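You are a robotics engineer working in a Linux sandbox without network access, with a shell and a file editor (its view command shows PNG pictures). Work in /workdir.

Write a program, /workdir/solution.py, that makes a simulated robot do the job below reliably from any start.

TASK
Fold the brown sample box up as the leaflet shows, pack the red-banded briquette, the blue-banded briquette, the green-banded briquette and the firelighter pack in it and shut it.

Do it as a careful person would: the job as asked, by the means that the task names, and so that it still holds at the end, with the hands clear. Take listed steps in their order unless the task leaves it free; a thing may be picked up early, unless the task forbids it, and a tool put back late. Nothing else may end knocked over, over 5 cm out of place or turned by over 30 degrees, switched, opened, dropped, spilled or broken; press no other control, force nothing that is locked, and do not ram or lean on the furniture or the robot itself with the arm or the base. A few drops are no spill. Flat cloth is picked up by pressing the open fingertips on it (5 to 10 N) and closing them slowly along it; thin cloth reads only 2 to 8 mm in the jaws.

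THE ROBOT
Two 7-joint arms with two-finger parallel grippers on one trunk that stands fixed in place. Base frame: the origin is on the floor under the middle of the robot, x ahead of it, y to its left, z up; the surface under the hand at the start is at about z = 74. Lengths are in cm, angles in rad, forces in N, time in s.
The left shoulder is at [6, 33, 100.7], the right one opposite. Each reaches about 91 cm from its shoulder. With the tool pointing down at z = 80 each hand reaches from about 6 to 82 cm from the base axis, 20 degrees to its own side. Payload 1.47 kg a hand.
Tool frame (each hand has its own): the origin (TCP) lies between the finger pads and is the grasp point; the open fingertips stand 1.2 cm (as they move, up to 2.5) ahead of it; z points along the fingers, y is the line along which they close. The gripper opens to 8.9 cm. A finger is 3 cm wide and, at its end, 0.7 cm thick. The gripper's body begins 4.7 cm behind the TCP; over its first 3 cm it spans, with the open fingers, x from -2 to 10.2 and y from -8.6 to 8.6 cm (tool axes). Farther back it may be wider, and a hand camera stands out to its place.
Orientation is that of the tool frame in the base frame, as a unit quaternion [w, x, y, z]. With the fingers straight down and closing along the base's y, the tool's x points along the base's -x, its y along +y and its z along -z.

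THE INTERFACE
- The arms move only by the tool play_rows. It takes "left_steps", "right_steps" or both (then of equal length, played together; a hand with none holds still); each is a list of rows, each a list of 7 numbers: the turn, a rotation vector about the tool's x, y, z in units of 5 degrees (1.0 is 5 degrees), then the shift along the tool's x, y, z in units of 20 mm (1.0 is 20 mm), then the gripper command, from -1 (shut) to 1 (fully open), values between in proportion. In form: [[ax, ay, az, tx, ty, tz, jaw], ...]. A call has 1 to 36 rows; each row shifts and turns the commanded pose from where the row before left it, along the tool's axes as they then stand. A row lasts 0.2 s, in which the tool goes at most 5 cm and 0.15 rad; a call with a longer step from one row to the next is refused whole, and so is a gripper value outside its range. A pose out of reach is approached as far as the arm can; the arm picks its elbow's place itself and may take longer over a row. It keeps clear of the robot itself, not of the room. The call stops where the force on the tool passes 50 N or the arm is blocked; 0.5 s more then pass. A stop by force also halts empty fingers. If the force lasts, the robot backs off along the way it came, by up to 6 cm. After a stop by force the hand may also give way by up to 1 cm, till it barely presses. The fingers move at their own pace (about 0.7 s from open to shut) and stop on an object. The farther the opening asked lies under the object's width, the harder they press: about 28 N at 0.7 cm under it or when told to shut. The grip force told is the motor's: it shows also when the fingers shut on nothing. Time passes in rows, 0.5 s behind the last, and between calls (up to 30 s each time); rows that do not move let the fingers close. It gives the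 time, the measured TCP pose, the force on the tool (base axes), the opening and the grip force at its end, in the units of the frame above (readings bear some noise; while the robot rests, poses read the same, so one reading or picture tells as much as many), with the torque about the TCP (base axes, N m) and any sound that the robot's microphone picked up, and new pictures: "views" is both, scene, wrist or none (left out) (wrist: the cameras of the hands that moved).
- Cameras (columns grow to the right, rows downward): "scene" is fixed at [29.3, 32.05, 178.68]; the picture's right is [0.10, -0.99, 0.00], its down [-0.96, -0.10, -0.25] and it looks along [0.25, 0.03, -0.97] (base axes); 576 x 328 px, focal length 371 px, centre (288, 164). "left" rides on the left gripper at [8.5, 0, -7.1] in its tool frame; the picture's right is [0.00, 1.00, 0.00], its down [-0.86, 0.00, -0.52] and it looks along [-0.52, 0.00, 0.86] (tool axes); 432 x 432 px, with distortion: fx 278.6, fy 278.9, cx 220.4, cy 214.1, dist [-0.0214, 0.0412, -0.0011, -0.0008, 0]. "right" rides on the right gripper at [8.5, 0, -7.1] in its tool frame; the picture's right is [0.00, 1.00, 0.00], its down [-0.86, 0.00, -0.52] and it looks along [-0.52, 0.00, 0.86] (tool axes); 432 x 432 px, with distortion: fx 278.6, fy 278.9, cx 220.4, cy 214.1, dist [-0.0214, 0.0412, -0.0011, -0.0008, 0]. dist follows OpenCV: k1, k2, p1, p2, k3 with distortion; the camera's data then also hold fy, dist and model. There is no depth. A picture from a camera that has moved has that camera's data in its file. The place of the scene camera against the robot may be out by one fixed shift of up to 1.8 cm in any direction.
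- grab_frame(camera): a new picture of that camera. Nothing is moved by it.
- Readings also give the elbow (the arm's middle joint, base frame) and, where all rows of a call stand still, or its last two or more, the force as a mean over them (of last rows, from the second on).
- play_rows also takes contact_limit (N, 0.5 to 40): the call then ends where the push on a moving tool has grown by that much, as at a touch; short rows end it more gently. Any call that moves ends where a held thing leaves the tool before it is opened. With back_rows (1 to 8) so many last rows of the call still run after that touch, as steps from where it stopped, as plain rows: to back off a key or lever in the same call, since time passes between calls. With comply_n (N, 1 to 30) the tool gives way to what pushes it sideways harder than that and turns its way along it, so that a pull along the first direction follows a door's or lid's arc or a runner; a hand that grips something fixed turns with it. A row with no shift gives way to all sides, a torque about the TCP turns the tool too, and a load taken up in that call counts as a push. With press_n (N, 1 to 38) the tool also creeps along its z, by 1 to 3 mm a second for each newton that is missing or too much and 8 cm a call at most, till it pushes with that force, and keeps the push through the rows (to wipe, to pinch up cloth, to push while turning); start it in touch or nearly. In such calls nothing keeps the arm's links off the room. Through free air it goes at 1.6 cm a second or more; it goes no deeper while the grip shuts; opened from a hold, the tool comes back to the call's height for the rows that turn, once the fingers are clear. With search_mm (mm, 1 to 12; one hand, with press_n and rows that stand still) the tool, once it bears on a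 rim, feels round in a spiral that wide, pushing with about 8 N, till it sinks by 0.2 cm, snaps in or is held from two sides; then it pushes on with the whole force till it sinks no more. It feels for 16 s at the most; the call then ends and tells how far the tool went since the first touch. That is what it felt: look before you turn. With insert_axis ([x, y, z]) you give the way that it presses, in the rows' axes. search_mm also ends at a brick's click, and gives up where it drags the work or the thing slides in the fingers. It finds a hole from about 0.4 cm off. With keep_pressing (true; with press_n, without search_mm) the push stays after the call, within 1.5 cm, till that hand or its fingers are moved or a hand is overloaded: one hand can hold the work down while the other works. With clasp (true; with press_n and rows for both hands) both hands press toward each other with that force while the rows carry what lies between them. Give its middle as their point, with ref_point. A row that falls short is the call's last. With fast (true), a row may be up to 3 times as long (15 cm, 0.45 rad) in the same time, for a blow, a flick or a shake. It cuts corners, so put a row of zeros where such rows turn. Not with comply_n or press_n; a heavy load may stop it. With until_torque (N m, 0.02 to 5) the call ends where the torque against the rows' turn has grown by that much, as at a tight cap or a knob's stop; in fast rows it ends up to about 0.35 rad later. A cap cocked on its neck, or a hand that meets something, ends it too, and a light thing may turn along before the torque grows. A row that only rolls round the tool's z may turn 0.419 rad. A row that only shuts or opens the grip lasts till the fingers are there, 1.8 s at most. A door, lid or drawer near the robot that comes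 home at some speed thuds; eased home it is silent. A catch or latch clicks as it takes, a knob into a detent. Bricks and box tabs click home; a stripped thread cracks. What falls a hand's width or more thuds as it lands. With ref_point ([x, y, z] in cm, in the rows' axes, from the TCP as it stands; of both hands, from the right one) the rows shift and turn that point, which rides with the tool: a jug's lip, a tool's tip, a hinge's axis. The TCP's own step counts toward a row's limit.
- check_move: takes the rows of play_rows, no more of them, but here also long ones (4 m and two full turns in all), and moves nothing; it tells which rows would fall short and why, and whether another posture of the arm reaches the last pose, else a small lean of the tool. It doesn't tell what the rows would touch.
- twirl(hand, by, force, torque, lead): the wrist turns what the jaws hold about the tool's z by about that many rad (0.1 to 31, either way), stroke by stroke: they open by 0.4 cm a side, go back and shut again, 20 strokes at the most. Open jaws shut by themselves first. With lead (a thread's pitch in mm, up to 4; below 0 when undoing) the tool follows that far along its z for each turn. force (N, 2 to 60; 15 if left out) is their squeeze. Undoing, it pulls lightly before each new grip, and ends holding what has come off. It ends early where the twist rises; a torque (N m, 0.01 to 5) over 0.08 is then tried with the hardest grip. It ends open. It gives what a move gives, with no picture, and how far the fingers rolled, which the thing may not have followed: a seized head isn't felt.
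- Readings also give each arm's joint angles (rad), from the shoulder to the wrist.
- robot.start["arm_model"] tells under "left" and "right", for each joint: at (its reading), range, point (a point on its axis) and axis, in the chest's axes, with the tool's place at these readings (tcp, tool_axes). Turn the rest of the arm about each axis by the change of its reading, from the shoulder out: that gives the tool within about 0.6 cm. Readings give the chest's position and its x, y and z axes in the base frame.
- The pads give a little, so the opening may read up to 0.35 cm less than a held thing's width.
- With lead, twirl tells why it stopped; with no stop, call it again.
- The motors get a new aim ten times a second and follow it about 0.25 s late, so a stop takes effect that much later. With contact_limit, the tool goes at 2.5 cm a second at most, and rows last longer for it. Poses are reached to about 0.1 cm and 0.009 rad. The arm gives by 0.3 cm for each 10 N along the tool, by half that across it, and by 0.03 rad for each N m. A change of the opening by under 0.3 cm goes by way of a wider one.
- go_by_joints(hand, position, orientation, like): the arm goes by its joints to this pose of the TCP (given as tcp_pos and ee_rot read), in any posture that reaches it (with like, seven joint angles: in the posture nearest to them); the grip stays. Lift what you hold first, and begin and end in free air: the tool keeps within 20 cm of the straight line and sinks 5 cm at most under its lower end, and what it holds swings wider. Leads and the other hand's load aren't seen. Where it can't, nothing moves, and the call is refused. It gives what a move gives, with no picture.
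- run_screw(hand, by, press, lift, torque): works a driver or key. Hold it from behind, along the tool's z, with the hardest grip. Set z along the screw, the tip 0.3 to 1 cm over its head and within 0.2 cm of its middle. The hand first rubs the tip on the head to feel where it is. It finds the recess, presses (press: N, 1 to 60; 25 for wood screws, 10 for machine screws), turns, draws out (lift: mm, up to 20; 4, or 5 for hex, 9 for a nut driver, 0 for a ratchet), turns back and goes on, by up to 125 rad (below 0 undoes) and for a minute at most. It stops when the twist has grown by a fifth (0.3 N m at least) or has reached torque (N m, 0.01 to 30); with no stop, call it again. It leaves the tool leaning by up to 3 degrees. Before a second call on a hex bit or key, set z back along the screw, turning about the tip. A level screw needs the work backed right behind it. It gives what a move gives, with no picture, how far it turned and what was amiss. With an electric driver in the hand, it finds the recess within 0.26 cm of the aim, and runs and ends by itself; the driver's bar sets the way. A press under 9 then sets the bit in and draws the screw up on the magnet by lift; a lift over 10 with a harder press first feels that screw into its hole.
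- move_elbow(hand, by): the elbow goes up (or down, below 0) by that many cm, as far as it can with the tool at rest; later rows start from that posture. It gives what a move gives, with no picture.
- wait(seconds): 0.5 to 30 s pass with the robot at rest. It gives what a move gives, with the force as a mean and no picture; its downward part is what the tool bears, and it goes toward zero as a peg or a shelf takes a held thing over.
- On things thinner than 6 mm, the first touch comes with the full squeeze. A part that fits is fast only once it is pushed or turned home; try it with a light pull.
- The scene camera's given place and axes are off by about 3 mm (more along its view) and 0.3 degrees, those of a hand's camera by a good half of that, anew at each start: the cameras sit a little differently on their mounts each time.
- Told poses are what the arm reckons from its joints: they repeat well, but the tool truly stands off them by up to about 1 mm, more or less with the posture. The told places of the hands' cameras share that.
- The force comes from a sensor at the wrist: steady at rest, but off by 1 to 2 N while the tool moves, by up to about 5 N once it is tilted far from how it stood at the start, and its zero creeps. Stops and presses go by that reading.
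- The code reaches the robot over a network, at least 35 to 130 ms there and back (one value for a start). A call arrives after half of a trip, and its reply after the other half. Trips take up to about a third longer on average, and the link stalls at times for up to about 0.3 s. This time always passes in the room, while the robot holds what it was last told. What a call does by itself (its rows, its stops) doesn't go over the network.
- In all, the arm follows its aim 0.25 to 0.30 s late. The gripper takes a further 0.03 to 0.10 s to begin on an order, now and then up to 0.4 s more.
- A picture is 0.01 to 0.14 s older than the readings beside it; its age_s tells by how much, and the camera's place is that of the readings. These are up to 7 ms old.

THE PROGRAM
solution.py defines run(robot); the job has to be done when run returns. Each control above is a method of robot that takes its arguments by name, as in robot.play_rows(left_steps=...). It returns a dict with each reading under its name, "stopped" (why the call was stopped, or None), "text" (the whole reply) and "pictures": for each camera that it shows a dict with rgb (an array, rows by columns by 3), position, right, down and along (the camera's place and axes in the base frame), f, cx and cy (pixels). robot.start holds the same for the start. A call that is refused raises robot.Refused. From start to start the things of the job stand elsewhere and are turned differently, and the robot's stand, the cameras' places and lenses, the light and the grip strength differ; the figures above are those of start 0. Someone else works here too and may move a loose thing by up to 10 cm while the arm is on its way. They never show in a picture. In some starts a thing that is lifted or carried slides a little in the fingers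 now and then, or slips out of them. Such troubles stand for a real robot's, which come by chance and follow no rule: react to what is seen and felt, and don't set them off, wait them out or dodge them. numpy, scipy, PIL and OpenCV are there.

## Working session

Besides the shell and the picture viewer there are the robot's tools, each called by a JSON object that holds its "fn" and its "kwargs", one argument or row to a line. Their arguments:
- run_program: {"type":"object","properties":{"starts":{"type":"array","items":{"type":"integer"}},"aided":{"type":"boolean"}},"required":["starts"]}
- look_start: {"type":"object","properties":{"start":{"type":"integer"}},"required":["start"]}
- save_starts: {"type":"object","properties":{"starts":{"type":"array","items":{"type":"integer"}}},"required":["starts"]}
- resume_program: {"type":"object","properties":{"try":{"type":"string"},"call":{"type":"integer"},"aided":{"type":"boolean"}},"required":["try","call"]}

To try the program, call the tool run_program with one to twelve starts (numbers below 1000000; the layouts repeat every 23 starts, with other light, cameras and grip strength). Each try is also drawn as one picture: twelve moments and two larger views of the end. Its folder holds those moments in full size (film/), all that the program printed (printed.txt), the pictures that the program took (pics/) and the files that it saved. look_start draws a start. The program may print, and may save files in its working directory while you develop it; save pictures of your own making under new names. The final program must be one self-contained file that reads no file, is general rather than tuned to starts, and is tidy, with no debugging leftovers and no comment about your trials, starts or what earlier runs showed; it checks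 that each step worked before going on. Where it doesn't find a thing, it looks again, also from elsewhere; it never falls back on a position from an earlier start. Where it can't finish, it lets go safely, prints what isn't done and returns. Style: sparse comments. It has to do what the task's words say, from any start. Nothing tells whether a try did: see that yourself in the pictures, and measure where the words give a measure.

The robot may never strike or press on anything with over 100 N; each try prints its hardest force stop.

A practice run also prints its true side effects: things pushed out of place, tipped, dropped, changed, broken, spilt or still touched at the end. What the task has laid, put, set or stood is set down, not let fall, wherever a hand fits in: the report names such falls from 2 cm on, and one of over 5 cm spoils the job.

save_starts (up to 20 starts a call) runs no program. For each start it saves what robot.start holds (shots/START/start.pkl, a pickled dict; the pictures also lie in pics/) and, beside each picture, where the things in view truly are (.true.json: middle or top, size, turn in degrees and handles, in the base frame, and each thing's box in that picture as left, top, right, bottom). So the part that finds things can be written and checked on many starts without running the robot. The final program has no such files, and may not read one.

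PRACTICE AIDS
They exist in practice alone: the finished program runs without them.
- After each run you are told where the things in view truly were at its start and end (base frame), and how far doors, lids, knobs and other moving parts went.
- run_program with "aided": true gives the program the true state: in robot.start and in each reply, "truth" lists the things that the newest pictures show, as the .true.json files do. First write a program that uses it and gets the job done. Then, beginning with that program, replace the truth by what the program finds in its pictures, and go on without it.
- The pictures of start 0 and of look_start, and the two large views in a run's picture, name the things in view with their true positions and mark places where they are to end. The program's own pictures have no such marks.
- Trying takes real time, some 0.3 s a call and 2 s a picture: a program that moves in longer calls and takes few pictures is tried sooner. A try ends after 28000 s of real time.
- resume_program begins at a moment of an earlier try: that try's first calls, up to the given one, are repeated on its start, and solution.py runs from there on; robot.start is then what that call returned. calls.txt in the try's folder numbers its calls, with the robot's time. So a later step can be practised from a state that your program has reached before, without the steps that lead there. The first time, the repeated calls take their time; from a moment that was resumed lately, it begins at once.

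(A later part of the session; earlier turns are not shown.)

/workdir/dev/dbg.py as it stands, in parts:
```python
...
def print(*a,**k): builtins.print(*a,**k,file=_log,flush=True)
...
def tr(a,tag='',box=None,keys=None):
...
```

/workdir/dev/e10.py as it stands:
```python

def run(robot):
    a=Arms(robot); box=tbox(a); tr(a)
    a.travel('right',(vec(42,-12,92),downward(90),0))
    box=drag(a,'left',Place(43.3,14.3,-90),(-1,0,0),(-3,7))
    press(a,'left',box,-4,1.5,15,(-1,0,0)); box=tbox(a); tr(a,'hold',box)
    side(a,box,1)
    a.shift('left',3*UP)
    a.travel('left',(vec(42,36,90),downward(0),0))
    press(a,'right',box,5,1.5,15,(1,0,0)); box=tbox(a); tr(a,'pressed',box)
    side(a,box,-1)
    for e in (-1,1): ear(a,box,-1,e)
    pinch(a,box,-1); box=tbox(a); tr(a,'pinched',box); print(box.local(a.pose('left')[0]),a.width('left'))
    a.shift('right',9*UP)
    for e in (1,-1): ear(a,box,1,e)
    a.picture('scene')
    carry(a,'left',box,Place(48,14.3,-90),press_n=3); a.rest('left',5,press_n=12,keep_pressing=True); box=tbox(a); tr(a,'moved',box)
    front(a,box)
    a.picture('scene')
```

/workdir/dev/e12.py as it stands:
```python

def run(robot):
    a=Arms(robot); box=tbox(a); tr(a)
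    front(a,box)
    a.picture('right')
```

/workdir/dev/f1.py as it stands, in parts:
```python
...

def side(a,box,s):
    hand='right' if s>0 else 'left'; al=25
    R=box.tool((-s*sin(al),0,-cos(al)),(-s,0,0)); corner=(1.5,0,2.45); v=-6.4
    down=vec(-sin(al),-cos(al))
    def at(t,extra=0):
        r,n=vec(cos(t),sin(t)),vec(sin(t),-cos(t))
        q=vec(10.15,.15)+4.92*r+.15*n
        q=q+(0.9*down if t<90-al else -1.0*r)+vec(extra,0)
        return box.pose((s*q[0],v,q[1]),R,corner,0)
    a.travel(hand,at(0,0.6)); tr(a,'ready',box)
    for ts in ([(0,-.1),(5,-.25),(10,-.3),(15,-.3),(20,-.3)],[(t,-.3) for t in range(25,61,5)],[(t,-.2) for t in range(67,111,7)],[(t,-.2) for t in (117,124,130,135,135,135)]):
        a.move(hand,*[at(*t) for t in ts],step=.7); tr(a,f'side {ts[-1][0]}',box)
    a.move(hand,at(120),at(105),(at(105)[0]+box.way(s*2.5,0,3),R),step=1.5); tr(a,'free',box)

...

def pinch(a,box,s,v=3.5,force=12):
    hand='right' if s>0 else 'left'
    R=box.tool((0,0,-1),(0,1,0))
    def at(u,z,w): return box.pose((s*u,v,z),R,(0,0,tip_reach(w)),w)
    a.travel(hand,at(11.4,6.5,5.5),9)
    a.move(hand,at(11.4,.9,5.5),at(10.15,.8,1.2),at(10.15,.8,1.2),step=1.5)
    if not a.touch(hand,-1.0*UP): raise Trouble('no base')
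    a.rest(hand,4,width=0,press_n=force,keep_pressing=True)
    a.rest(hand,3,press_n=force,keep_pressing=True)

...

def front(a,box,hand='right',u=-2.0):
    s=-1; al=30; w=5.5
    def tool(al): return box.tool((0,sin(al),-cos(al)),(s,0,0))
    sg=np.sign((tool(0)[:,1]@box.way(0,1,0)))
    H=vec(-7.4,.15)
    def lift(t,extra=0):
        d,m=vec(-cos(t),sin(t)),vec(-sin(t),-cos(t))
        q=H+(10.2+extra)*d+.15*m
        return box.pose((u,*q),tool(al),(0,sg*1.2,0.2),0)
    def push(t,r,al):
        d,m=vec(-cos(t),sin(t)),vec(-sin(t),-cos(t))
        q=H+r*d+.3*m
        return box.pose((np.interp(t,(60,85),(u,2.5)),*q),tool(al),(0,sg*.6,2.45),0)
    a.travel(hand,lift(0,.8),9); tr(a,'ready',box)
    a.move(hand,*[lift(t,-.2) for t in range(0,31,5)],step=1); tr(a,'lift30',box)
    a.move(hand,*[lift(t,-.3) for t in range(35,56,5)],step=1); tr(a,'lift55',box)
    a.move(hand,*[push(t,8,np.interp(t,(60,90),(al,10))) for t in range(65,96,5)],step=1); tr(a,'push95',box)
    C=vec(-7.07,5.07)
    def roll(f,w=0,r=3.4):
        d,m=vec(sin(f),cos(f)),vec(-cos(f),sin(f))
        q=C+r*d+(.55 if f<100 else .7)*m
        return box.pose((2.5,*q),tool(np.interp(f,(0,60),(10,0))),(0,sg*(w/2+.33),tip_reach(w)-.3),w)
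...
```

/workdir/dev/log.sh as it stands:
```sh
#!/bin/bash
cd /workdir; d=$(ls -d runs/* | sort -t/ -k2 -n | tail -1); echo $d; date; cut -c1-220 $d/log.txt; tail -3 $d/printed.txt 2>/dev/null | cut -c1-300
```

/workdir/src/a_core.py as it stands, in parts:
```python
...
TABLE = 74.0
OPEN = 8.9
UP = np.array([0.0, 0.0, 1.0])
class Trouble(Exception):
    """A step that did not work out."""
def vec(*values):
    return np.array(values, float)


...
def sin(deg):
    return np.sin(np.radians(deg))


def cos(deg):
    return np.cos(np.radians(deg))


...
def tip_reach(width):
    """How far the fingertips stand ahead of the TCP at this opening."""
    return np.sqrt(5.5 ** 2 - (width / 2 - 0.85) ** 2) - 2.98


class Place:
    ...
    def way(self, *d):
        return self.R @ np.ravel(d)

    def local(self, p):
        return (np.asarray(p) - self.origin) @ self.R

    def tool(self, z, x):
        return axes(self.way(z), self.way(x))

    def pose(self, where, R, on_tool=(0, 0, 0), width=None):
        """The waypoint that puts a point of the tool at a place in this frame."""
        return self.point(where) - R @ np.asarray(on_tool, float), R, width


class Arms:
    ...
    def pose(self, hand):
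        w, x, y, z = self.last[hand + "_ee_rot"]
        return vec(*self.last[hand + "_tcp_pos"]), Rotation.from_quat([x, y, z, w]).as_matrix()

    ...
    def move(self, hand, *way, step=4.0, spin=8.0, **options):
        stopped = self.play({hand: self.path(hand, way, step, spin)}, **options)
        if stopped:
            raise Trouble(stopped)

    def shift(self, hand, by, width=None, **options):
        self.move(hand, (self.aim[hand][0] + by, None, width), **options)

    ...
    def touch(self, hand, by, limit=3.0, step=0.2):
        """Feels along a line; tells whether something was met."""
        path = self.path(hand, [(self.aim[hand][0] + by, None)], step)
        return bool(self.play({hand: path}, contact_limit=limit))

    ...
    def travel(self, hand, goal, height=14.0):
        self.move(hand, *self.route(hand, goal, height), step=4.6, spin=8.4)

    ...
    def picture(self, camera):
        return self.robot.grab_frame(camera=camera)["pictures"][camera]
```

View /workdir/tmp/a.png

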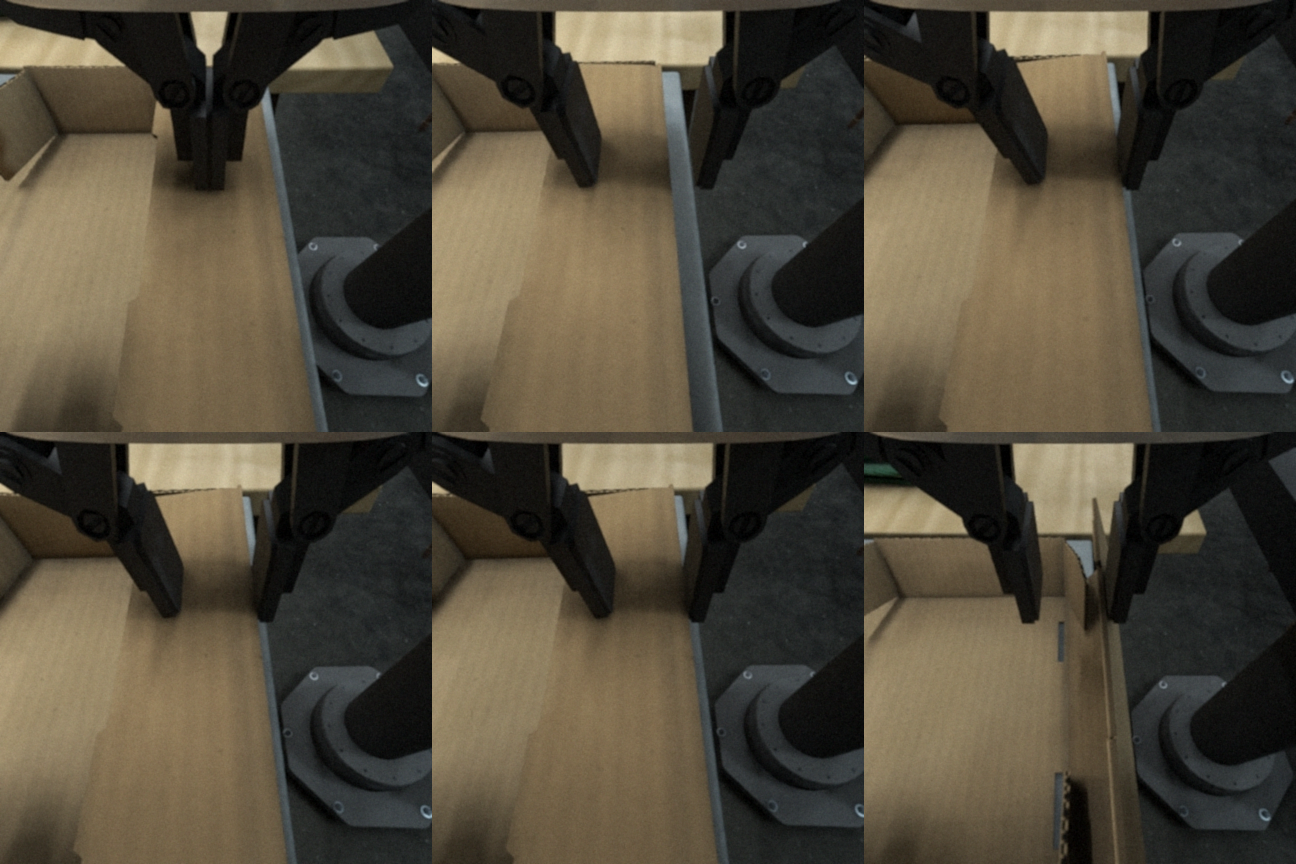

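```bash
cd /workdir && grep -l "RS=1[456]" runs/*/log.txt runs/*/printed.txt 2>/dev/null; for f in $(grep -l "RS=1[456]" runs/*/log.txt runs/*/printed.txt 2>/dev/null | tail -2); do echo $f; cut -c1-170 $f | tail -32; done; cat dev/e6.py | head -60
```

```text
runs/011_start0/log.txt
runs/012_start0/log.txt
runs/013_start0/log.txt
runs/017_start0/log.txt
runs/013_start0/log.txt
45 [14.3  -0.03  2.73] [1.31 0.94 1.4 ] M -0.8 RS=42.2
120 [ 8.85 -0.03  3.78] [ 1.61 -0.94  2.8 ] M 11.2 RS=116.3
140 [7.82 0.   3.  ] [ 2.61 -0.93  3.  ] M 16.2 RS=134.5
140 [7.8  0.02 2.98] [ 2.04 -0.29  2.4 ] M 12.9 RS=134.9
120 [ 8.82 -0.06  3.75] [ 1.04 -0.29  0.8 ] M 5.3 RS=117.3
100 [10.19  0.03  4.18] [0.55 0.46 1.7 ] M 3.2 RS=99.0
75 [12.13 -0.04  4.08] [0.73 0.68 2.1 ] M 0.8 RS=74.9
60 [13.24 -0.02  3.66] [ 1.95 -0.4   4.1 ] M -1.5 RS=60.7
140 [ 7.78 -0.04  2.97] [ 2.23 -0.17  2.9 ] M 14.9 RS=135.1
160 [7.16 0.02 2.26] [ 9.28 -5.06 11.2 ] M 59.8 RS=146.4
140 [ 7.71 -0.03  2.87] [ 0.97 -0.6   1.5 ] M 7.2 RS=136.8
120 [ 8.87 -0.02  3.76] [0.54 0.56 1.1 ] M 4.0 RS=117.1
100 [10.17 -0.06  4.17] [ 0.58 -0.74  1.4 ] M 3.2 RS=100.6
85 [11.2   0.02  4.21] [0.38 1.15 2.  ] M 1.5 RS=87.6
70 [12.42 -0.03  4.04] [ 0.97 -0.6   4.5 ] M -1.8 RS=73.2
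160 [ 7.2  -0.05  2.19] [ 7.53 -4.64 10.3 ] M 51.9 RS=147.3
178 [ 6.76 -0.03  1.43] [ 9.01 -6.29 16.3 ] M 76.6 RS=160.6
160 [ 6.95 -0.01  1.87] [ 1.1  -0.89  3.8 ] M 16.3 RS=154.7
140 [ 7.77 -0.01  2.81] [ 0.9  -0.91  0.4 ] M 3.6 RS=136.8
120 [ 8.86 -0.06  3.73] [0.46 0.45 0.4 ] M 2.4 RS=117.7
100 [10.13 -0.05  4.14] [ 0.26 -0.58  1.2 ] M 1.8 RS=101.6
85 [11.14 -0.03  4.24] [-0.03 -0.71  3.1 ] M -1.3 RS=89.6
70 [12.55 -0.06  3.77] [-0.31  0.07 -0.2 ] M -1.4 RS=82.2
rev [ 7.98 -0.1   3.97] [-0.11  0.09 -0.3 ] RS=82.2
rev [ 8.99 -0.11  4.  ] [-0.08 -0.21 -0.3 ] RS=82.2
rev [ 9.63 -0.06  4.26] [-4.72  1.82  1.3 ] RS=75.0
rev [10.48  0.02  4.54] [-5.72  1.81  4.  ] RS=65.1
   rest RS=82.0
rev [12.01 -0.02  3.34] [ 0.06 -0.6   2.2 ] RS=53.3
   rest RS=73.5
rev [13.01 -0.04  2.61] [-0.91  1.01  1.1 ] RS=36.3
   rest RS=66.4
runs/017_start0/log.txt
  moved [-0.19 -0.29 -0.04] at [6.16 0.52 1.39]
24s drag box(43.5,14.5,-92) rF[2.  0.7 7.9]
  moved [-0.1  -0.21  0.03] at [6.37 0.52 1.42]
31s hold box(43.5,14.5,-92) rF[ 3.5 -2.5 14.4]
37s ready box(43.6,14.6,-92) rF[ 3.6 -2.4 14.6]
39s side 20 box(43.6,14.5,-92) LS=19 lF[-7.9 -0.8 -1.9] rF[ 4.7 -2.  14.4]
41s side 60 box(43.6,14.5,-92) LS=62 lF[-3.7  1.1 -0.5] rF[ 4.4 -2.  14.2]
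43s side 109 box(43.6,14.5,-92) LS=109 lF[-3.6  1.  -0.5] rF[ 4.4 -2.  14.2]
45s side 135 box(43.6,14.5,-92) LS=134 lF[-2.8  0.1  1.4] rF[ 4.3 -2.  14.3]
46s free box(43.6,14.5,-92) LS=68 rF[ 4.  -1.7 14. ]
64s pressed box(43.6,14.5,-92) LS=68 lF[-0.3 -2.1 15.3]
66s ready box(43.6,14.5,-92) LS=68 lF[ 0.1 -2.  15.3]
68s side 20 box(43.6,14.5,-92) RS=16 LS=68 lF[-1. -2. 15.] rF[ 4.5 -0.3 -3.3]
70s side 60 box(43.7,14.6,-92) RS=60 LS=68 lF[-2.7 -2.2 15.7] rF[ 3.9 -0.4 -0.3]
72s side 109 box(43.7,14.6,-92) RS=108 LS=68 lF[-2.6 -2.1 15.3] rF[ 3.4 -0.8  0.5]
74s side 135 box(43.7,14.6,-92) RS=134 LS=68 lF[-2.7 -1.9 15.1] rF[ 3.9 -0.4  1.4]
76s free box(43.7,14.6,-92) RS=69 LS=68 lF[-2.7 -1.5 14. ]
85s ear 90 box(43.7,14.5,-92) RS=76 LS=68 RFE=103 lF[-1.5 -1.5 14.7] rF[ 0.1 -1.4 -0.3]
88s ear 150 box(43.8,14.5,-92) RS=66 LS=68 RFE=147 lF[-1.1 -1.5 14.9]
90s free box(43.8,14.5,-92) RS=65 LS=68 RFE=77 lF[-1.5 -1.5 14.7]
96s ear 90 box(43.8,14.5,-92) RS=77 LS=68 RBE=110 lF[-1.2 -1.2 14. ] rF[0.1 1.2 0.1]
98s ear 150 box(43.8,14.5,-92) RS=66 LS=68 RFE=77 RBE=150 lF[-1.1 -1.2 14.5] rF[-0.8  0.1 -0.1]
100s free box(43.8,14.5,-92) RS=64 LS=68 RFE=77 RBE=78 lF[-0.8 -1.1 13.8]
110s pinched box(43.8,14.5,-92) RS=90 LS=68 RFE=77 RBE=78 lF[-0.9 -0.3 13.2] rF[ 6.5 -4.1 13. ]
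[10.13  2.31  2.72] 0.32
117s ear 90 box(44.0,14.8,-92) RS=89 LS=75 RFE=77 LFE=98 RBE=78 rF[ 2.4 -1.5 12. ]
120s ear 150 box(44.1,14.8,-92) RS=89 LS=67 RFE=77 LFE=143 RBE=78 lF[0.7 0.1 0.6] rF[ 1.9 -1.  11.6]
122s free box(44.1,14.8,-92) RS=89 LS=64 RFE=77 LFE=74 RBE=78 rF[ 1.8 -0.5 11.6]
128s ear 90 box(44.1,14.8,-92) RS=89 LS=75 RFE=77 LFE=74 RBE=78 LBE=109 lF[0.3 1.  0.5] rF[ 1.2 -1.4 11.8]
130s ear 150 box(44.1,14.8,-92) RS=89 LS=66 RFE=77 LFE=74 RBE=78 LBE=148 lF[0.7 0.8 0.9] rF[ 1.1 -1.1 11.4]
132s free box(44.1,14.8,-92) RS=89 LS=64 RFE=77 RBE=78 LBE=77 rF[ 0.9 -0.8 10.9]
135s moved box(48.2,14.4,-90) RS=90 LS=64 RFE=77 LFE=74 RBE=78 LBE=76 rF[ 1.7 -3.1 11.2]
def run(robot):
    x=X(robot); B=tbox(robot.start); print(trs(x.last,'RS'))
    s=np.sin; c=np.cos; r=np.radians
    F=B.F([0,0,-1],[0,-1,0]); tip=np.array([0,0,2.45])
    p=x.pose('left')[0]
    x.move('left',(p+[0,0,1],None),(B.P(-9,0,3.6),F),(B.P(-9,0,3.2),F))
    x.move('left',(B.P(-9,0,2),F),step=0.2,contact_limit=3)
    x.play(L=[[0,0,0,0,0,0,-1]]*6,press_n=20,keep_pressing=True); B=tbox(x.last)
    W=lambda u,z:(B.P(u,0,z)-F@tip,F)
    def at(): p,R=x.pose('right'); return B.inv(p+R@tip)
    p=x.pose('right')[0]
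    x.move('right',(p+[0,0,4],None),W(17,4)); x.move('right',W(17,3),W(17,0.5),jaw=-1,n=4)
    def D(t):
        a=r(t); R=4.92 if t<80 else 4.0
        z=0.15+R*s(a)-0.15*c(a)-(0.9 if t<80 else 0)
        return (10.15+R*c(a)+0.15*s(a)+0.6,z)
    def go(t0,t1):
        x.move('right',*[W(*D(t)) for t in np.linspace(t0,t1,int(abs(t1-t0)/7)+2)[1:]]+[W(*D(t1))]*2)
        f=B.R.T@x.force('right'); th=float(trs(x.last,'RS')[3:]); a=r(th); p=at()
        rr=np.array([p[0]-0.6-10.15,p[2]-.15]) if th>88 else 4.92*np.array([c(a),s(a)])
        print(t1,p,f,'M %.1f'%(f[0]*rr[1]-f[2]*rr[0]),trs(x.last,'RS'))
    def seq(*a):
        for t0,t1 in zip(a,a[1:]): go(t0,t1)
    x.move('right',W(*D(20)))
    seq(20,40,60,75,100,120,100,75,60,45)
    seq(45,120,140); x.last=robot.wait(seconds=20); seq(140,140,120,100,75,60)
    seq(60,140,160,140,120,100,85,70)
    seq(70,160,178,160,140,120,100,85,70)
    # reverse
    x.move('right',W(13,7),W(6,7),W(6,4))
    for u in (8,9,10,11,12,13):
        x.move('right',W(u,4-max(0,u-11)*.7),step=.7); x.play(R=[[0,0,0,0,0,0,-1]]*2); print('rev',at(),B.R.T@x.force('right'),trs(x.last,'RS'))
        if u>=11: x.move('right',W(6,4)); print('   rest',trs(x.last,'RS'))
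    x.move('right',W(6,10))
```

```bash
cd /workdir && cat > src/d_fold.py <<'E'


class Flap:
    """A panel that swings about a crease from `flat` toward `up`, pushed from behind by shut fingers."""

    def __init__(self, box, crease, flat, length, camera, up=UP):
        self.box, self.crease, self.length = box, vec(*crease), length
        self.flat, self.up, self.camera = vec(*flat), vec(*up), vec(*camera)

    def ways(self, angle):
        """Along the panel, and out of its back."""
        return self.flat * cos(angle) + self.up * sin(angle), self.flat * sin(angle) - self.up * cos(angle)

    def finger(self, angle, tilt, depth, slide=0.0, clear=0.0, width=0.0):
        """The waypoint for this angle, with the tip `depth` past the edge and `slide` toward the camera."""
        along, back = self.ways(angle)
        z = -self.up * cos(tilt) - self.flat * sin(tilt)
        ahead = self.up * sin(tilt) - self.flat * cos(tilt)
        if angle + tilt < 90:
            tip = self.length * along + CARD / 2 * back + depth * z - 1.2 * ahead
        else:
            corners = [0.6 * ahead, -0.6 * ahead, 1.2 * ahead - 1.05 * z]
            tip = (self.length - depth) * along + (CARD / 2 - min(c @ back for c in corners)) * back
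        where = self.crease + tip + slide * self.camera + clear * self.flat - width / 2 * ahead
        return self.box.pose(where, self.box.tool(z, self.camera), (0, 0, tip_reach(width)), width)


def ramp(x, *pairs):
    return float(np.interp(x, *zip(*pairs)))
E
sed -i 's/^OPEN = 8.9$/OPEN = 8.9\nCARD = 0.3/' src/a_core.py
python3 - <<'E'
e=open('/workdir/dev/f1.py').read()
i=e.index('def side('); j=e.index('def pinch(')
e=e[:i]+'''def side(a,box,s,top=175):
    hand='right' if s>0 else 'left'
    f=Flap(box,(s*10.15,-7.0,.15),(s,0,0),4.92,(0,1,0))
    def at(t,clear=0): return f.finger(t,ramp(t,(70,30),(140,15)),ramp(t,(60,2.3),(100,1.2)),ramp(t,(60,0),(110,7)),clear)
    a.travel(hand,at(0,.7),9); tr(a,'ready',box)
    for ts in (range(0,31,5),range(37,136,7),(140,145,150,155),(160,165,170),(175,180)):
        a.move(hand,*[at(t,-.2*(t<60)) for t in ts],step=.9); tr(a,f'side {ts[-1]}',box)
    a.move(hand,at(150),at(130),at(110),(at(100)[0]+box.way(s*2.5,0,3),None),step=1.5); tr(a,'free',box)

def ear(a,box,s,e,sg=80,top=150):
    hand='right' if s>0 else 'left'
    ax=vec(s*cos(sg),0,sin(sg)); n=vec(-s*sin(sg),0,cos(sg)); o=vec(0,e,0)
    R=box.tool(-ax,(0,1,0)); h=vec(s*10.15,e*7.07,.15)
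    def at(t,r=3.8,up=0):
        d=o*cos(t)+n*sin(t); m=o*sin(t)-n*cos(t)
        sup=1.5*abs(sin(t))+1.1*abs(cos(t))+.15
        return box.pose(h+r*d+sup*m+(up+np.interp(t,(0,60),(2.6,1.2)))*ax,R,(0,0,2.45),0)
    a.travel(hand,at(-35,up=4),9); 
    a.move(hand,at(-35),step=2)
    for ts in (range(-20,91,10),list(range(100,top,10))+[top]*3):
        a.move(hand,*[at(t) for t in ts],step=1); tr(a,f'ear {ts[-1]}',box)
    a.move(hand,at(top-25),at(top-50),at(top-65),at(top-75,up=5.5),step=1.5); tr(a,'free',box)

'''+e[j:]
open('/workdir/dev/f1.py','w').write(e)
E
cat > dev/b.sh <<'E'
#!/bin/bash
cd /workdir; cat src/a_core.py src/d_fold.py dev/dbg.py "$@" > solution.py; python3 -m py_compile solution.py; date
E
sed -i "s/downward(90),0))/downward(0),0))/" dev/e10.py
dev/b.sh dev/f1.py dev/e10.py
```

```text
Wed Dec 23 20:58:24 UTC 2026
```

{"fn": "run_program", "kwargs": {
  "starts": [0],
  "aided": true
}}

```text
start 0: the program crashed; ended at 28 s after 12 calls; force stops 1, the hardest at 50 N; side effects: sample box is still touched; sample box right side is still touched; picture: runs/022_start0/film.png
truly, at the start (base frame, cm): brown sample box middle [54.4, 17.7, 74.1], turned -95.0 degrees; red-banded briquette middle [46.5, 36.4, 75.7], turned -24.0 degrees; brown sample box inside top [54.5, 17.6, 74.3], turned -95.0 degrees; blue-banded briquette middle [53.5, 46.6, 75.7], turned -35.0 degrees; green-banded briquette middle [66.3, 36.1, 75.7], turned -9.0 degrees; firelighter pack middle [70.2, 46.2, 75.3], turned -40.0 degrees; brown sample box right front ear middle [43.3, 6.0, 74.1], turned to -0.0 degrees (shut 90.0, open 0.0); brown sample box right side middle [53.2, 5.1, 74.1], turned to 0.0 degrees (shut 90.0, open 0.0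); brown sample box front wall middle [44.5, 18.5, 74.1], turned to -0.0 degrees (shut 90.0, open 0.0); brown sample box wall top middle [41.7, 18.8, 74.1], turned to -0.0 degrees (shut 90.0, open 0.0); brown sample box inner wall middle [39.0, 19.0, 74.1], turned to -0.0 degrees (shut 90.0, open 0.0); brown sample box right back ear middle [63.0, 4.2, 74.1], turned to 0.0 degrees (shut 90.0, open 0.0); brown sample box back wall middle [64.2, 16.8, 74.1], turned to -0.0 degrees (shut 90.0, open 0.0); brown sample box left front ear middle [45.5, 31.1, 74.1], turned to -0.0 degrees (shut 90.0, open 0.0); brown sample box right lid wing middle [72.8, 4.4, 74.1], turned to 0.0 degrees (shut 90.0, open 0.0); brown sample box left side middle [55.5, 30.2, 74.1], turned to 0.0 degrees (shut 90.0, open 0.0)
truly, at the end (base frame, cm): brown sample box middle [43.6, 14.4, 74.1], turned -90.0 degrees; red-banded briquette middle [46.5, 36.4, 75.7], turned -24.0 degrees; blue-banded briquette middle [53.5, 46.6, 75.7], turned -35.0 degrees; green-banded briquette middle [66.3, 36.1, 75.7], turned -9.0 degrees; firelighter pack middle [70.2, 46.2, 75.3], turned -40.0 degrees; brown sample box right front ear middle [33.5, 1.8, 74.1], turned to 0.0 degrees (shut 90.0, open 0.0); brown sample box right side middle [43.5, 1.8, 74.1], turned to -0.0 degrees (shut 90.0, open 0.0); brown sample box left side middle [43.7, 27.0, 74.2], turned to 0.3 degrees (shut 90.0, open 0.0); brown sample box back wall middle [53.4, 14.3, 74.2], turned to -0.0 degrees (shut 90.0, open 0.0); brown sample box left back ear middle [53.5, 26.9, 74.2], turned to 0.2 degrees (shut 90.0, open 0.0); brown sample box front wall middle [33.7, 14.4, 74.1], turned to -0.2 degrees (shut 90.0, open 0.0); brown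 sample box left front ear middle [33.7, 27.1, 74.2], turned to -0.0 degrees (shut 90.0, open 0.0); brown sample box wall top middle [30.9, 14.5, 74.1], turned to 0.0 degrees (shut 90.0, open 0.0); brown sample box right back ear middle [53.3, 1.7, 74.2], turned to 0.6 degrees (shut 90.0, open 0.0); brown sample box inner wall middle [28.2, 14.5, 74.1], turned to -0.0 degrees (shut 90.0, open 0.0); brown sample box lid middle [62.8, 14.2, 74.2], turned to 0.0 degrees (shut 90.0, open 0.0)
truly, parts that move: brown sample box right front ear turns from 90 (shut) to 0 (open) degrees: -0 at the start, -0 to -0 on the way, 0 at the end; brown sample box right side turns from 90 (shut) to 0 (open) degrees: 0 at the start, 0 to 0.3 on the way, -0 at the end; brown sample box front wall turns from 90 (shut) to 0 (open) degrees: -0 at the start, -0.2 to -0 on the way, -0.2 at the end; brown sample box wall top turns from 90 (shut) to 0 (open) degrees: -0 at the start, -0 to -0 on the way, 0 at the end; brown sample box inner wall turns from 90 (shut) to 0 (open) degrees: -0 at the start, -0 to -0 on the way, -0 at the end; brown sample box right back ear turns from 90 (shut) to 0 (open) degrees: 0 at the start, 0 to 0.6 on the way, 0.6 at the end; brown sample box back wall turns from 90 (shut) to 0 (open) degrees: -0 at the start, -0 to -0 on the way, -0 at the end; brown sample box left front ear turns from 90 (shut) to 0 (open) degrees: -0 at the start, -0 to -0 on the way, -0 at the end
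Traceback (most recent call last):
  File "solution.py", line 355, in run
    side(a,box,1)
    ~~~~^^^^^^^^^
  File "solution.py", line 279, in side
    a.travel(hand,at(0,.7),9); tr(a,'ready',box)
    ~~~~~~~~^^^^^^^^^^^^^^^^^
  File "solution.py", line 197, in travel
    self.move(hand, *self.route(hand, goal, height), step=4.6, spin=8.4)
    ~~~~~~~~~^^^^^^^^^^^^^^^^^^^^^^^^^^^^^^^^^^^^^^^^^^^^^^^^^^^^^^^^^^^
  File "solution.py", line 161, in move
    raise Trouble(stopped)
<run_path>.Trouble: stopped in row 7 (right hand): the force on the tool passed its limit at 50 N (the readings are from after the stop); the commanded pose is now the measured one
```

```bash
cd /workdir && dev/log.sh
```

```text
runs/022_start0
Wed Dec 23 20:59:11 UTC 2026
0s  box(54.4,17.7,-95)
17s drag box(46.9,14.0,-92) lF[ 1.8  2.  10.9]
  moved [-13.42  -4.65  -0.04] at [-1.49  1.35  1.43]
18s drag box(44.2,14.3,-90) lF[ 3.5 -0.6  8.4]
  moved [-4.4   0.44 -0.01] at [-1.58 -0.3   1.42]
19s drag box(43.6,14.3,-90) lF[ 2.3  0.3 10.3]
  moved [-1.08  0.05  0.  ] at [-1.63 -0.78  1.42]
26s hold box(43.5,14.3,-90) lF[-2.1 -3.5 16. ]
  File "solution.py", line 161, in move
    raise Trouble(stopped)
<run_path>.Trouble: stopped in row 7 (right hand): the force on the tool passed its limit at 50 N (the readings are from after the stop); the commanded pose is now the measured one
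```

```bash
cd /workdir && python3 - <<'E'
e=open('/workdir/dev/f1.py').read()
e=e.replace("    a.travel(hand,at(0,.7),9); tr(a,'ready',box)\n","    enter(a,hand,at(0,.7)); tr(a,'ready',box)\n")
e=e.replace("    a.travel(hand,lift(0,.8),9); tr","    enter(a,hand,lift(0,.8)); tr")
e=e.replace("def side(",'''def enter(a,hand,goal,back=4.5):
    p,R,w=goal
    a.travel(hand,(p-back*R[:,2],R,w),9)
    if a.touch(hand,back*R[:,2],5,.5): raise Trouble('blocked')

def side(''')
open('/workdir/dev/f1.py','w').write(e)
E
dev/b.sh dev/f1.py dev/e10.py
```

```text
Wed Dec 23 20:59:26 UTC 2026
```

{"fn": "run_program", "kwargs": {
  "starts": [0],
  "aided": true
}}

```text
start 0: the program crashed; ended at 161 s after 80 calls; force stops 1, the hardest at 50 N; side effects: sample box is still touched; sample box inner is still touched; sample box left side is still touched; picture: runs/023_start0/film.png
truly, at the start (base frame, cm): brown sample box middle [54.4, 17.7, 74.1], turned -95.0 degrees; red-banded briquette middle [46.5, 36.4, 75.7], turned -24.0 degrees; brown sample box inside top [54.5, 17.6, 74.3], turned -95.0 degrees; blue-banded briquette middle [53.5, 46.6, 75.7], turned -35.0 degrees; green-banded briquette middle [66.3, 36.1, 75.7], turned -9.0 degrees; firelighter pack middle [70.2, 46.2, 75.3], turned -40.0 degrees; brown sample box right front ear middle [43.3, 6.0, 74.1], turned to -0.0 degrees (shut 90.0, open 0.0); brown sample box right side middle [53.2, 5.1, 74.1], turned to 0.0 degrees (shut 90.0, open 0.0); brown sample box front wall middle [44.5, 18.5, 74.1], turned to -0.0 degrees (shut 90.0, open 0.0); brown sample box wall top middle [41.7, 18.8, 74.1], turned to -0.0 degrees (shut 90.0, open 0.0); brown sample box inner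 wall middle [39.0, 19.0, 74.1], turned to -0.0 degrees (shut 90.0, open 0.0); brown sample box right back ear middle [63.0, 4.2, 74.1], turned to 0.0 degrees (shut 90.0, open 0.0); brown sample box back wall middle [64.2, 16.8, 74.1], turned to -0.0 degrees (shut 90.0, open 0.0); brown sample box left front ear middle [45.5, 31.1, 74.1], turned to -0.0 degrees (shut 90.0, open 0.0); brown sample box right lid wing middle [72.8, 4.4, 74.1], turned to 0.0 degrees (shut 90.0, open 0.0); brown sample box left side middle [55.5, 30.2, 74.1], turned to 0.0 degrees (shut 90.0, open 0.0)
truly, at the end (base frame, cm): brown sample box middle [48.7, 14.2, 74.1], turned -89.0 degrees; red-banded briquette middle [46.5, 36.4, 75.7], turned -24.0 degrees; brown sample box inside top [48.9, 14.2, 74.3], turned -89.0 degrees; blue-banded briquette middle [53.5, 46.6, 75.7], turned -35.0 degrees; green-banded briquette middle [66.3, 36.1, 75.7], turned -9.0 degrees; firelighter pack middle [70.2, 46.2, 75.3], turned -40.0 degrees; brown sample box left side middle [48.5, 24.4, 76.6], turned to 90.0 degrees (shut 90.0, open 0.0); brown sample box wall top middle [41.6, 14.1, 79.1], turned to 85.9 degrees (shut 90.0, open 0.0); brown sample box inner wall middle [44.3, 14.2, 78.7], turned to 13.0 degrees (shut 90.0, open 0.0); brown sample box left back ear middle [56.2, 21.8, 76.6], turned to 78.0 degrees (shut 90.0, open 0.0); brown sample box front wall middle [41.3, 14.1, 76.6], turned to 89.9 degrees (shut 90.0, open 0.0); brown sample box left front ear middle [41.5, 21.3, 76.6], turned to 89.6 degrees (shut 90.0, open 0.0); brown sample box right side middle [48.8, 4.1, 76.6], turned to 89.8 degrees (shut 90.0, open 0.0); brown sample box back wall middle [58.6, 14.4, 74.1],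 turned to 0.0 degrees (shut 90.0, open 0.0); brown sample box right back ear middle [56.6, 6.8, 76.6], turned to 75.3 degrees (shut 90.0, open 0.0); brown sample box left lid wing middle [68.0, 26.1, 74.2], turned to 0.1 degrees (shut 90.0, open 0.0)
truly, parts that move: brown sample box right front ear turns from 90 (shut) to 0 (open) degrees: -0 at the start, -77.3 to 143.7 on the way, 100.5 at the end; brown sample box right side turns from 90 (shut) to 0 (open) degrees: 0 at the start, 0 to 160.8 on the way, 89.8 at the end; brown sample box front wall turns from 90 (shut) to 0 (open) degrees: -0 at the start, -0.3 to 91.2 on the way, 89.9 at the end; brown sample box wall top turns from 90 (shut) to 0 (open) degrees: -0 at the start, -0 to 93.3 on the way, 85.9 at the end; brown sample box inner wall turns from 90 (shut) to 0 (open) degrees: -0 at the start, -0 to 23.3 on the way, 13 at the end; brown sample box right back ear turns from 90 (shut) to 0 (open) degrees: 0 at the start, -77.2 to 146.5 on the way, 75.3 at the end; brown sample box back wall turns from 90 (shut) to 0 (open) degrees: -0 at the start, -0 to 0.1 on the way, 0 at the end; brown sample box left front ear turns from 90 (shut) to 0 (open) degrees: -0 at the start, -77.4 to 146.4 on the way, 89.6 at the end
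Traceback (most recent call last):
  File "solution.py", line 371, in run
    front(a,box)
    ~~~~~^^^^^^^
  File "solution.py", line 352, in front
    a.move(hand,clamp(w),clamp(w),step=.6); tr(a,f'clamp {w} {a.width(hand)}',box)
    ~~~~~~^^^^^^^^^^^^^^^^^^^^^^^^^^^^^^^^
  File "solution.py", line 161, in move
    raise Trouble(stopped)
<run_path>.Trouble: stopped in row 3 (right hand): the force on the tool passed its limit at 50 N (the readings are from after the stop); the commanded pose is now the measured one
```

```bash
cd /workdir && dev/log.sh
```

```text
runs/023_start0
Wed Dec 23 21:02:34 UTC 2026
0s  box(54.4,17.7,-95)
17s drag box(46.9,13.9,-91) lF[3.  1.6 6.8]
  moved [-13.42  -4.65  -0.05] at [-1.58  1.36  1.43]
18s drag box(44.2,14.2,-90) lF[ 3.6 -0.8  7.7]
  moved [-4.27  0.55  0.01] at [-1.81 -0.18  1.44]
19s drag box(43.5,14.3,-90) lF[ 3.6 -1.3  7.9]
  moved [-1.14  0.13  0.  ] at [-1.84 -0.62  1.44]
25s hold box(43.4,14.3,-90) lF[-1.  -3.  15.3]
29s ready box(43.4,14.3,-90) lF[-0.7 -2.7 15.4]
31s side 30 box(43.4,14.3,-90) RS=28 lF[-1.3 -2.6 15.1] rF[ 4.8 -0.1 -2.5]
36s side 135 box(43.7,14.4,-90) RS=131 lF[-2.3 -0.8 14.1] rF[2.4 0.7 0.9]
38s side 155 box(43.7,14.4,-90) RS=143 RFE=-17 RBE=-17 lF[-2.7 -2.3 16.8] rF[ 9.2 -2.7 10.7]
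39s side 170 box(43.7,14.4,-90) RS=154 RFE=-52 RBE=-52 lF[-2.2 -0.1 12.9] rF[ 9.5 -4.9 14.6]
40s side 180 box(43.7,14.4,-90) RS=161 RFE=-77 RBE=-77 lF[-2.9 -0.8 16. ] rF[ 9.4 -6.1 17.7]
43s free box(43.7,14.4,-90) RS=85 RFE=-37 RBE=-37 lF[-2.3 -0.9 14.4]
56s pressed box(43.8,14.5,-90) RS=85 RFE=-37 RBE=-37 rF[ 3.9 -4.2 15.2]
60s ready box(43.8,14.5,-90) RS=85 RFE=-37 RBE=-37 rF[ 2.7 -2.7 14.7]
62s side 30 box(43.9,14.5,-90) RS=85 LS=29 RFE=-37 RBE=-37 lF[-6.4 -1.4 -1.4] rF[ 2.9 -2.4 14.3]
67s side 135 box(44.1,14.5,-90) RS=85 LS=131 RFE=-37 RBE=-37 lF[-3.4  0.   0.9] rF[ 2.4 -1.  15.5]
68s side 155 box(44.1,14.5,-90) RS=85 LS=143 RFE=-37 LFE=-15 RBE=-37 LBE=-15 lF[-5.9 -2.7 10.1] rF[ 2.6 -0.9 15.2]
69s side 170 box(44.1,14.5,-90) RS=85 LS=152 RFE=-37 LFE=-43 RBE=-37 LBE=-43 lF[-7.  -6.7 20.4] rF[ 2.5 -0.7 15. ]
70s side 180 box(44.1,14.5,-90) RS=85 LS=161 RFE=-37 LFE=-77 RBE=-37 LBE=-77 lF[-4.7 -5.8 20.2] rF[ 2.4 -0.4 14.6]
73s free box(44.1,14.5,-90) RS=85 LS=85 RFE=-37 LFE=-37 RBE=-37 LBE=-37 lF[0.1 0.8 0.1] rF[ 2.5 -0.6 15. ]
79s ear 90 box(44.1,14.5,-90) RS=85 LS=86 RFE=-37 LFE=86 RBE=-37 rF[ 2.3 -0.7 15.1]
82s ear 150 box(44.1,14.5,-90) RS=85 LS=82 RFE=-37 LFE=146 RBE=-37 LBE=-37 lF[1.  0.4 0.5] rF[ 1.9 -0.4 14.6]
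85s free box(44.1,14.5,-90) RS=85 LS=82 RFE=-37 LFE=79 RBE=-37 rF[ 2.4 -0.2 14.7]
91s ear 90 box(44.1,14.5,-90) RS=85 LS=92 RFE=-37 RBE=-37 LBE=97 lF[-0.4  1.4 -0.3] rF[ 1.8 -0.4 14.4]
93s ear 150 box(44.1,14.5,-90) RS=85 LS=78 RFE=-37 LFE=79 RBE=-37 LBE=149 lF[0.5 0.6 0.3] rF[ 1.5 -0.5 14.3]
96s free box(44.1,14.5,-90) RS=85 LS=77 RFE=-37 LFE=79 RBE=-37 LBE=78 rF[ 1.5 -0.2 14.3]
104s pinched box(44.2,14.6,-90) RS=85 LS=90 RFE=-36 LFE=79 RBE=-37 LBE=78 lF[-1.1 -3.9 12. ] rF[ 0.6  0.2 13.8]
[-10.04   3.24   2.77] 0.32
114s ear 90 box(44.4,14.5,-90) RS=90 LS=90 LFE=79 RBE=93 LBE=78 lF[ 0.4 -1.6 12.2] rF[-0.2  1.  -0.2]
116s ear 150 box(44.4,14.5,-90) RS=79 LS=90 RFE=-36 LFE=79 RBE=146 LBE=78 lF[ 0.3 -1.5 12.5]
119s free box(44.4,14.5,-90) RS=78 LS=90 LFE=79 RBE=75 LBE=78 lF[ 0.3 -1.8 12.4]
125s ear 90 box(44.4,14.5,-90) RS=89 LS=90 RFE=88 LFE=79 LBE=78 lF[ 0.3 -1.7 12.8]
127s ear 150 box(44.4,14.5,-90) RS=79 LS=90 RFE=144 LFE=79 RBE=75 LBE=78 lF[ 0.4 -1.1 12.2]
130s free box(44.4,14.5,-90) RS=78 LS=90 RFE=74 LFE=79 LBE=78 lF[ 0.4 -1.  12. ]
133s moved box(48.1,14.3,-90) RS=78 LS=90 RFE=74 LFE=79 LBE=78 lF[-0.5 -4.1 11.7]
139s ready box(48.1,14.3,-90) LS=90 RFE=74 LFE=79 RBE=75 LBE=78 lF[-0.6 -2.6 10.7]
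141s lift30 box(48.4,14.3,-90) LS=89 RFE=74 LFE=80 RBE=75 LBE=78 FW=20 WT=10 IW=9 lF[-1.4 -0.4 11.9] rF[ 0.7 -2.5 -2.3]
143s lift55 box(48.4,14.3,-90) LS=90 RFE=75 LFE=87 RBE=75 LBE=78 FW=46 WT=9 IW=8 lF[-1.2  0.6 12.6] rF[ 0.6 -3.1 -0.5]
146s push95 box(48.5,14.2,-89) RS=75 LS=90 RFE=90 LFE=90 LBE=78 FW=90 WT=5 IW=4 lF[ 0.1  0.7 12.6] rF[-0.  -1.5 -0.4]
148s roll 45 box(48.6,14.2,-89) RS=76 LS=90 RFE=95 LFE=100 LBE=78 FW=91 WT=25 IW=13 lF[ 1.1  1.7 11.8] rF[ 0.7 -4.7  1. ]
150s roll 80 box(48.6,14.2,-89) RS=82 LS=90 RFE=101 LFE=105 RBE=75 LBE=78 FW=91 WT=56 IW=13 lF[ 0.9  1.8 11.4] rF[ 1.5 -4.5  4. ]
151s roll 95 box(48.6,14.2,-89) RS=85 LS=90 RFE=100 LFE=105 RBE=75 LBE=78 FW=91 WT=67 IW=15 lF[ 0.9  1.9 11.4] rF[ 2.3 -4.2  7.1]
152s roll 105 box(48.6,14.2,-89) RS=86 LS=90 RFE=100 LFE=100 RBE=75 LBE=78 FW=91 WT=72 IW=18 lF[ 1.1  1.8 11.4] rF[ 1.1 -3.8  9. ]
155s open box(48.6,14.2,-89) RS=90 LS=90 LFE=89 RBE=75 LBE=78 FW=76 WT=93 IW=12 lF[ 0.5  1.2 12.4] rF[-0.9  1.8  3.1]
156s roll 120 box(48.6,14.2,-89) RS=90 LS=90 LFE=90 RBE=75 LBE=78 FW=76 WT=91 IW=17 lF[ 0.8  2.6 10.6] rF[ 4.  -2.1 15.3]
    [ 2.44 -5.83  7.23] [ 2.5  -6.18  6.06] 4.32
158s roll 135 box(48.6,14.2,-89) RS=90 LS=90 LFE=90 RBE=75 LBE=78 FW=77 WT=89 IW=20 lF[ 0.4  2.2 11.5] rF[ 8.6 -5.4 27.5]
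    [ 2.4  -6.01  7.25] [ 2.5 -6.3  5.3] 3.92
160s roll 150 box(48.6,14.2,-89) RS=90 LS=90 LFE=91 RBE=75 LBE=78 FW=78 WT=87 IW=23 lF[ 0.4  1.4 13. ] rF[14.5 -9.5 39.7]
    [ 2.37 -6.23  7.29] [ 2.5  -6.54  4.66] 3.28
  File "solution.py", line 161, in move
    raise Trouble(stopped)
<run_path>.Trouble: stopped in row 3 (right hand): the force on the tool passed its limit at 50 N (the readings are from after the stop); the commanded pose is now the measured one
```

```bash
cd /workdir && grep -n "13[2-4]\.\|14[5-6]\." runs/023_start0/calls.txt; python3 - <<'E'
s=open('/workdir/src/d_fold.py').read()
s=s.replace("1.2 * ahead - 1.05 * z]","1.2 * ahead - 1.05 * z, -1.2 * ahead - 1.05 * z]")
open('/workdir/src/d_fold.py','w').write(s)
e=open('/workdir/dev/f1.py').read()
i=e.index("def front(")
e=e[:i]+'''def front(a,box,hand='right'):
    f=Flap(box,(0,-7.4,.15),(0,-1,0),10.2,(-1,0,0))
    def at(t,clear=0): return f.finger(t,ramp(t,(60,30),(90,10)),2.3,ramp(t,(60,2),(85,-3)),clear)
    enter(a,hand,at(0,.8)); tr(a,'ready',box)
    a.move(hand,*[at(t,-.25*(t<60)) for t in range(0,96,5)],step=1); tr(a,'up',box)
    def roll(t):
        k=min(t*.8,88)
        f=Flap(box,(0,-7.4+.67*sin(k),5.07+.67*cos(k)),UP,4.6,(-1,0,0),(0,1,0))
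        return f.finger(t,ramp(t,(0,80),(60,90),(120,90),(160,97)),ramp(t,(140,1.2),(170,.7)),-3)
    for fs in (range(15,90,8),(90,95,100),(105,110,115),(120,125,130),(135,140,145),(150,155,160),(165,170),(175,180),(185,190)):
        a.move(hand,*[roll(f) for f in fs],step=.4); tr(a,f'roll {fs[-1]}',box)
        print('    ',box.local(a.pose(hand)[0])-box.local(a.aim[hand][0]))
        if fs[-1] in (130,160,180,190): a.picture('right')
    a.shift(hand,box.way(0,1,0),step=.5); a.shift(hand,7*UP); tr(a,'free',box)
'''
open('/workdir/dev/f1.py','w').write(e)
E
dev/b.sh dev/f1.py dev/e12.py
```

```text
61:61 132.6 s play_rows
66:66 145.9 s play_rows
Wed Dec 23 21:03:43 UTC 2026
```

{"fn": "resume_program", "kwargs": {
  "try": "023_start0",
  "call": 61,
  "aided": true
}}

```text
start 0: the program ran to its end; ended at 162 s after 19 calls; force stops 0; side effects: sample box left side is still touched; picture: runs/024_start0/film.png
truly, at the start (base frame, cm): brown sample box middle [54.4, 17.7, 74.1], turned -95.0 degrees; red-banded briquette middle [46.5, 36.4, 75.7], turned -24.0 degrees; brown sample box inside top [54.5, 17.6, 74.3], turned -95.0 degrees; blue-banded briquette middle [53.5, 46.6, 75.7], turned -35.0 degrees; green-banded briquette middle [66.3, 36.1, 75.7], turned -9.0 degrees; firelighter pack middle [70.2, 46.2, 75.3], turned -40.0 degrees; brown sample box right front ear middle [43.3, 6.0, 74.1], turned to -0.0 degrees (shut 90.0, open 0.0); brown sample box right side middle [53.2, 5.1, 74.1], turned to 0.0 degrees (shut 90.0, open 0.0); brown sample box front wall middle [44.5, 18.5, 74.1], turned to -0.0 degrees (shut 90.0, open 0.0); brown sample box wall top middle [41.7, 18.8, 74.1], turned to -0.0 degrees (shut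 90.0, open 0.0); brown sample box inner wall middle [39.0, 19.0, 74.1], turned to -0.0 degrees (shut 90.0, open 0.0); brown sample box right back ear middle [63.0, 4.2, 74.1], turned to 0.0 degrees (shut 90.0, open 0.0); brown sample box back wall middle [64.2, 16.8, 74.1], turned to -0.0 degrees (shut 90.0, open 0.0); brown sample box left front ear middle [45.5, 31.1, 74.1], turned to -0.0 degrees (shut 90.0, open 0.0); brown sample box right lid wing middle [72.8, 4.4, 74.1], turned to 0.0 degrees (shut 90.0, open 0.0); brown sample box left side middle [55.5, 30.2, 74.1], turned to 0.0 degrees (shut 90.0, open 0.0)
truly, at the end (base frame, cm): brown sample box middle [48.0, 14.1, 74.1], turned -91.0 degrees; red-banded briquette middle [46.5, 36.4, 75.7], turned -24.0 degrees; brown sample box inside top [48.2, 14.1, 74.3], turned -91.0 degrees; blue-banded briquette middle [53.5, 46.6, 75.7], turned -35.0 degrees; green-banded briquette middle [66.3, 36.1, 75.7], turned -9.0 degrees; firelighter pack middle [70.2, 46.2, 75.3], turned -40.0 degrees; brown sample box left side middle [48.2, 24.3, 76.6], turned to 89.8 degrees (shut 90.0, open 0.0); brown sample box left back ear middle [55.8, 21.5, 76.6], turned to 78.0 degrees (shut 90.0, open 0.0); brown sample box inner wall middle [39.7, 14.2, 80.2], turned to 31.8 degrees (shut 90.0, open 0.0); brown sample box wall top middle [37.7, 14.3, 78.3], turned to 56.8 degrees (shut 90.0, open 0.0); brown sample box front wall middle [39.1, 14.2, 76.1], turned to 51.5 degrees (shut 90.0, open 0.0); brown sample box left front ear middle [40.9, 21.5, 76.6], turned to 87.2 degrees (shut 90.0, open 0.0); brown sample box right side middle [47.9, 3.8, 76.6], turned to 85.4 degrees (shut 90.0, open 0.0); brown sample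 box back wall middle [57.9, 14.0, 74.2], turned to 0.1 degrees (shut 90.0, open 0.0); brown sample box right back ear middle [55.7, 6.3, 76.8], turned to 75.3 degrees (shut 90.0, open 0.0); brown sample box left lid wing middle [67.7, 25.4, 74.2], turned to 0.1 degrees (shut 90.0, open 0.0)
truly, parts that move: brown sample box right front ear turns from 90 (shut) to 0 (open) degrees: -0 at the start, -77.3 to 143.7 on the way, 83.7 at the end; brown sample box right side turns from 90 (shut) to 0 (open) degrees: 0 at the start, 0 to 160.8 on the way, 85.4 at the end; brown sample box front wall turns from 90 (shut) to 0 (open) degrees: -0 at the start, -0.3 to 90.8 on the way, 51.5 at the end; brown sample box wall top turns from 90 (shut) to 0 (open) degrees: -0 at the start, -0 to 98.7 on the way, 56.8 at the end; brown sample box inner wall turns from 90 (shut) to 0 (open) degrees: -0 at the start, -0 to 61.3 on the way, 31.8 at the end; brown sample box right back ear turns from 90 (shut) to 0 (open) degrees: 0 at the start, -77.2 to 146.5 on the way, 75.3 at the end; brown sample box back wall turns from 90 (shut) to 0 (open) degrees: -0 at the start, -0 to 0.1 on the way, 0.1 at the end; brown sample box left front ear turns from 90 (shut) to 0 (open) degrees: -0 at the start, -77.4 to 146.4 on the way, 87.2 at the end
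```

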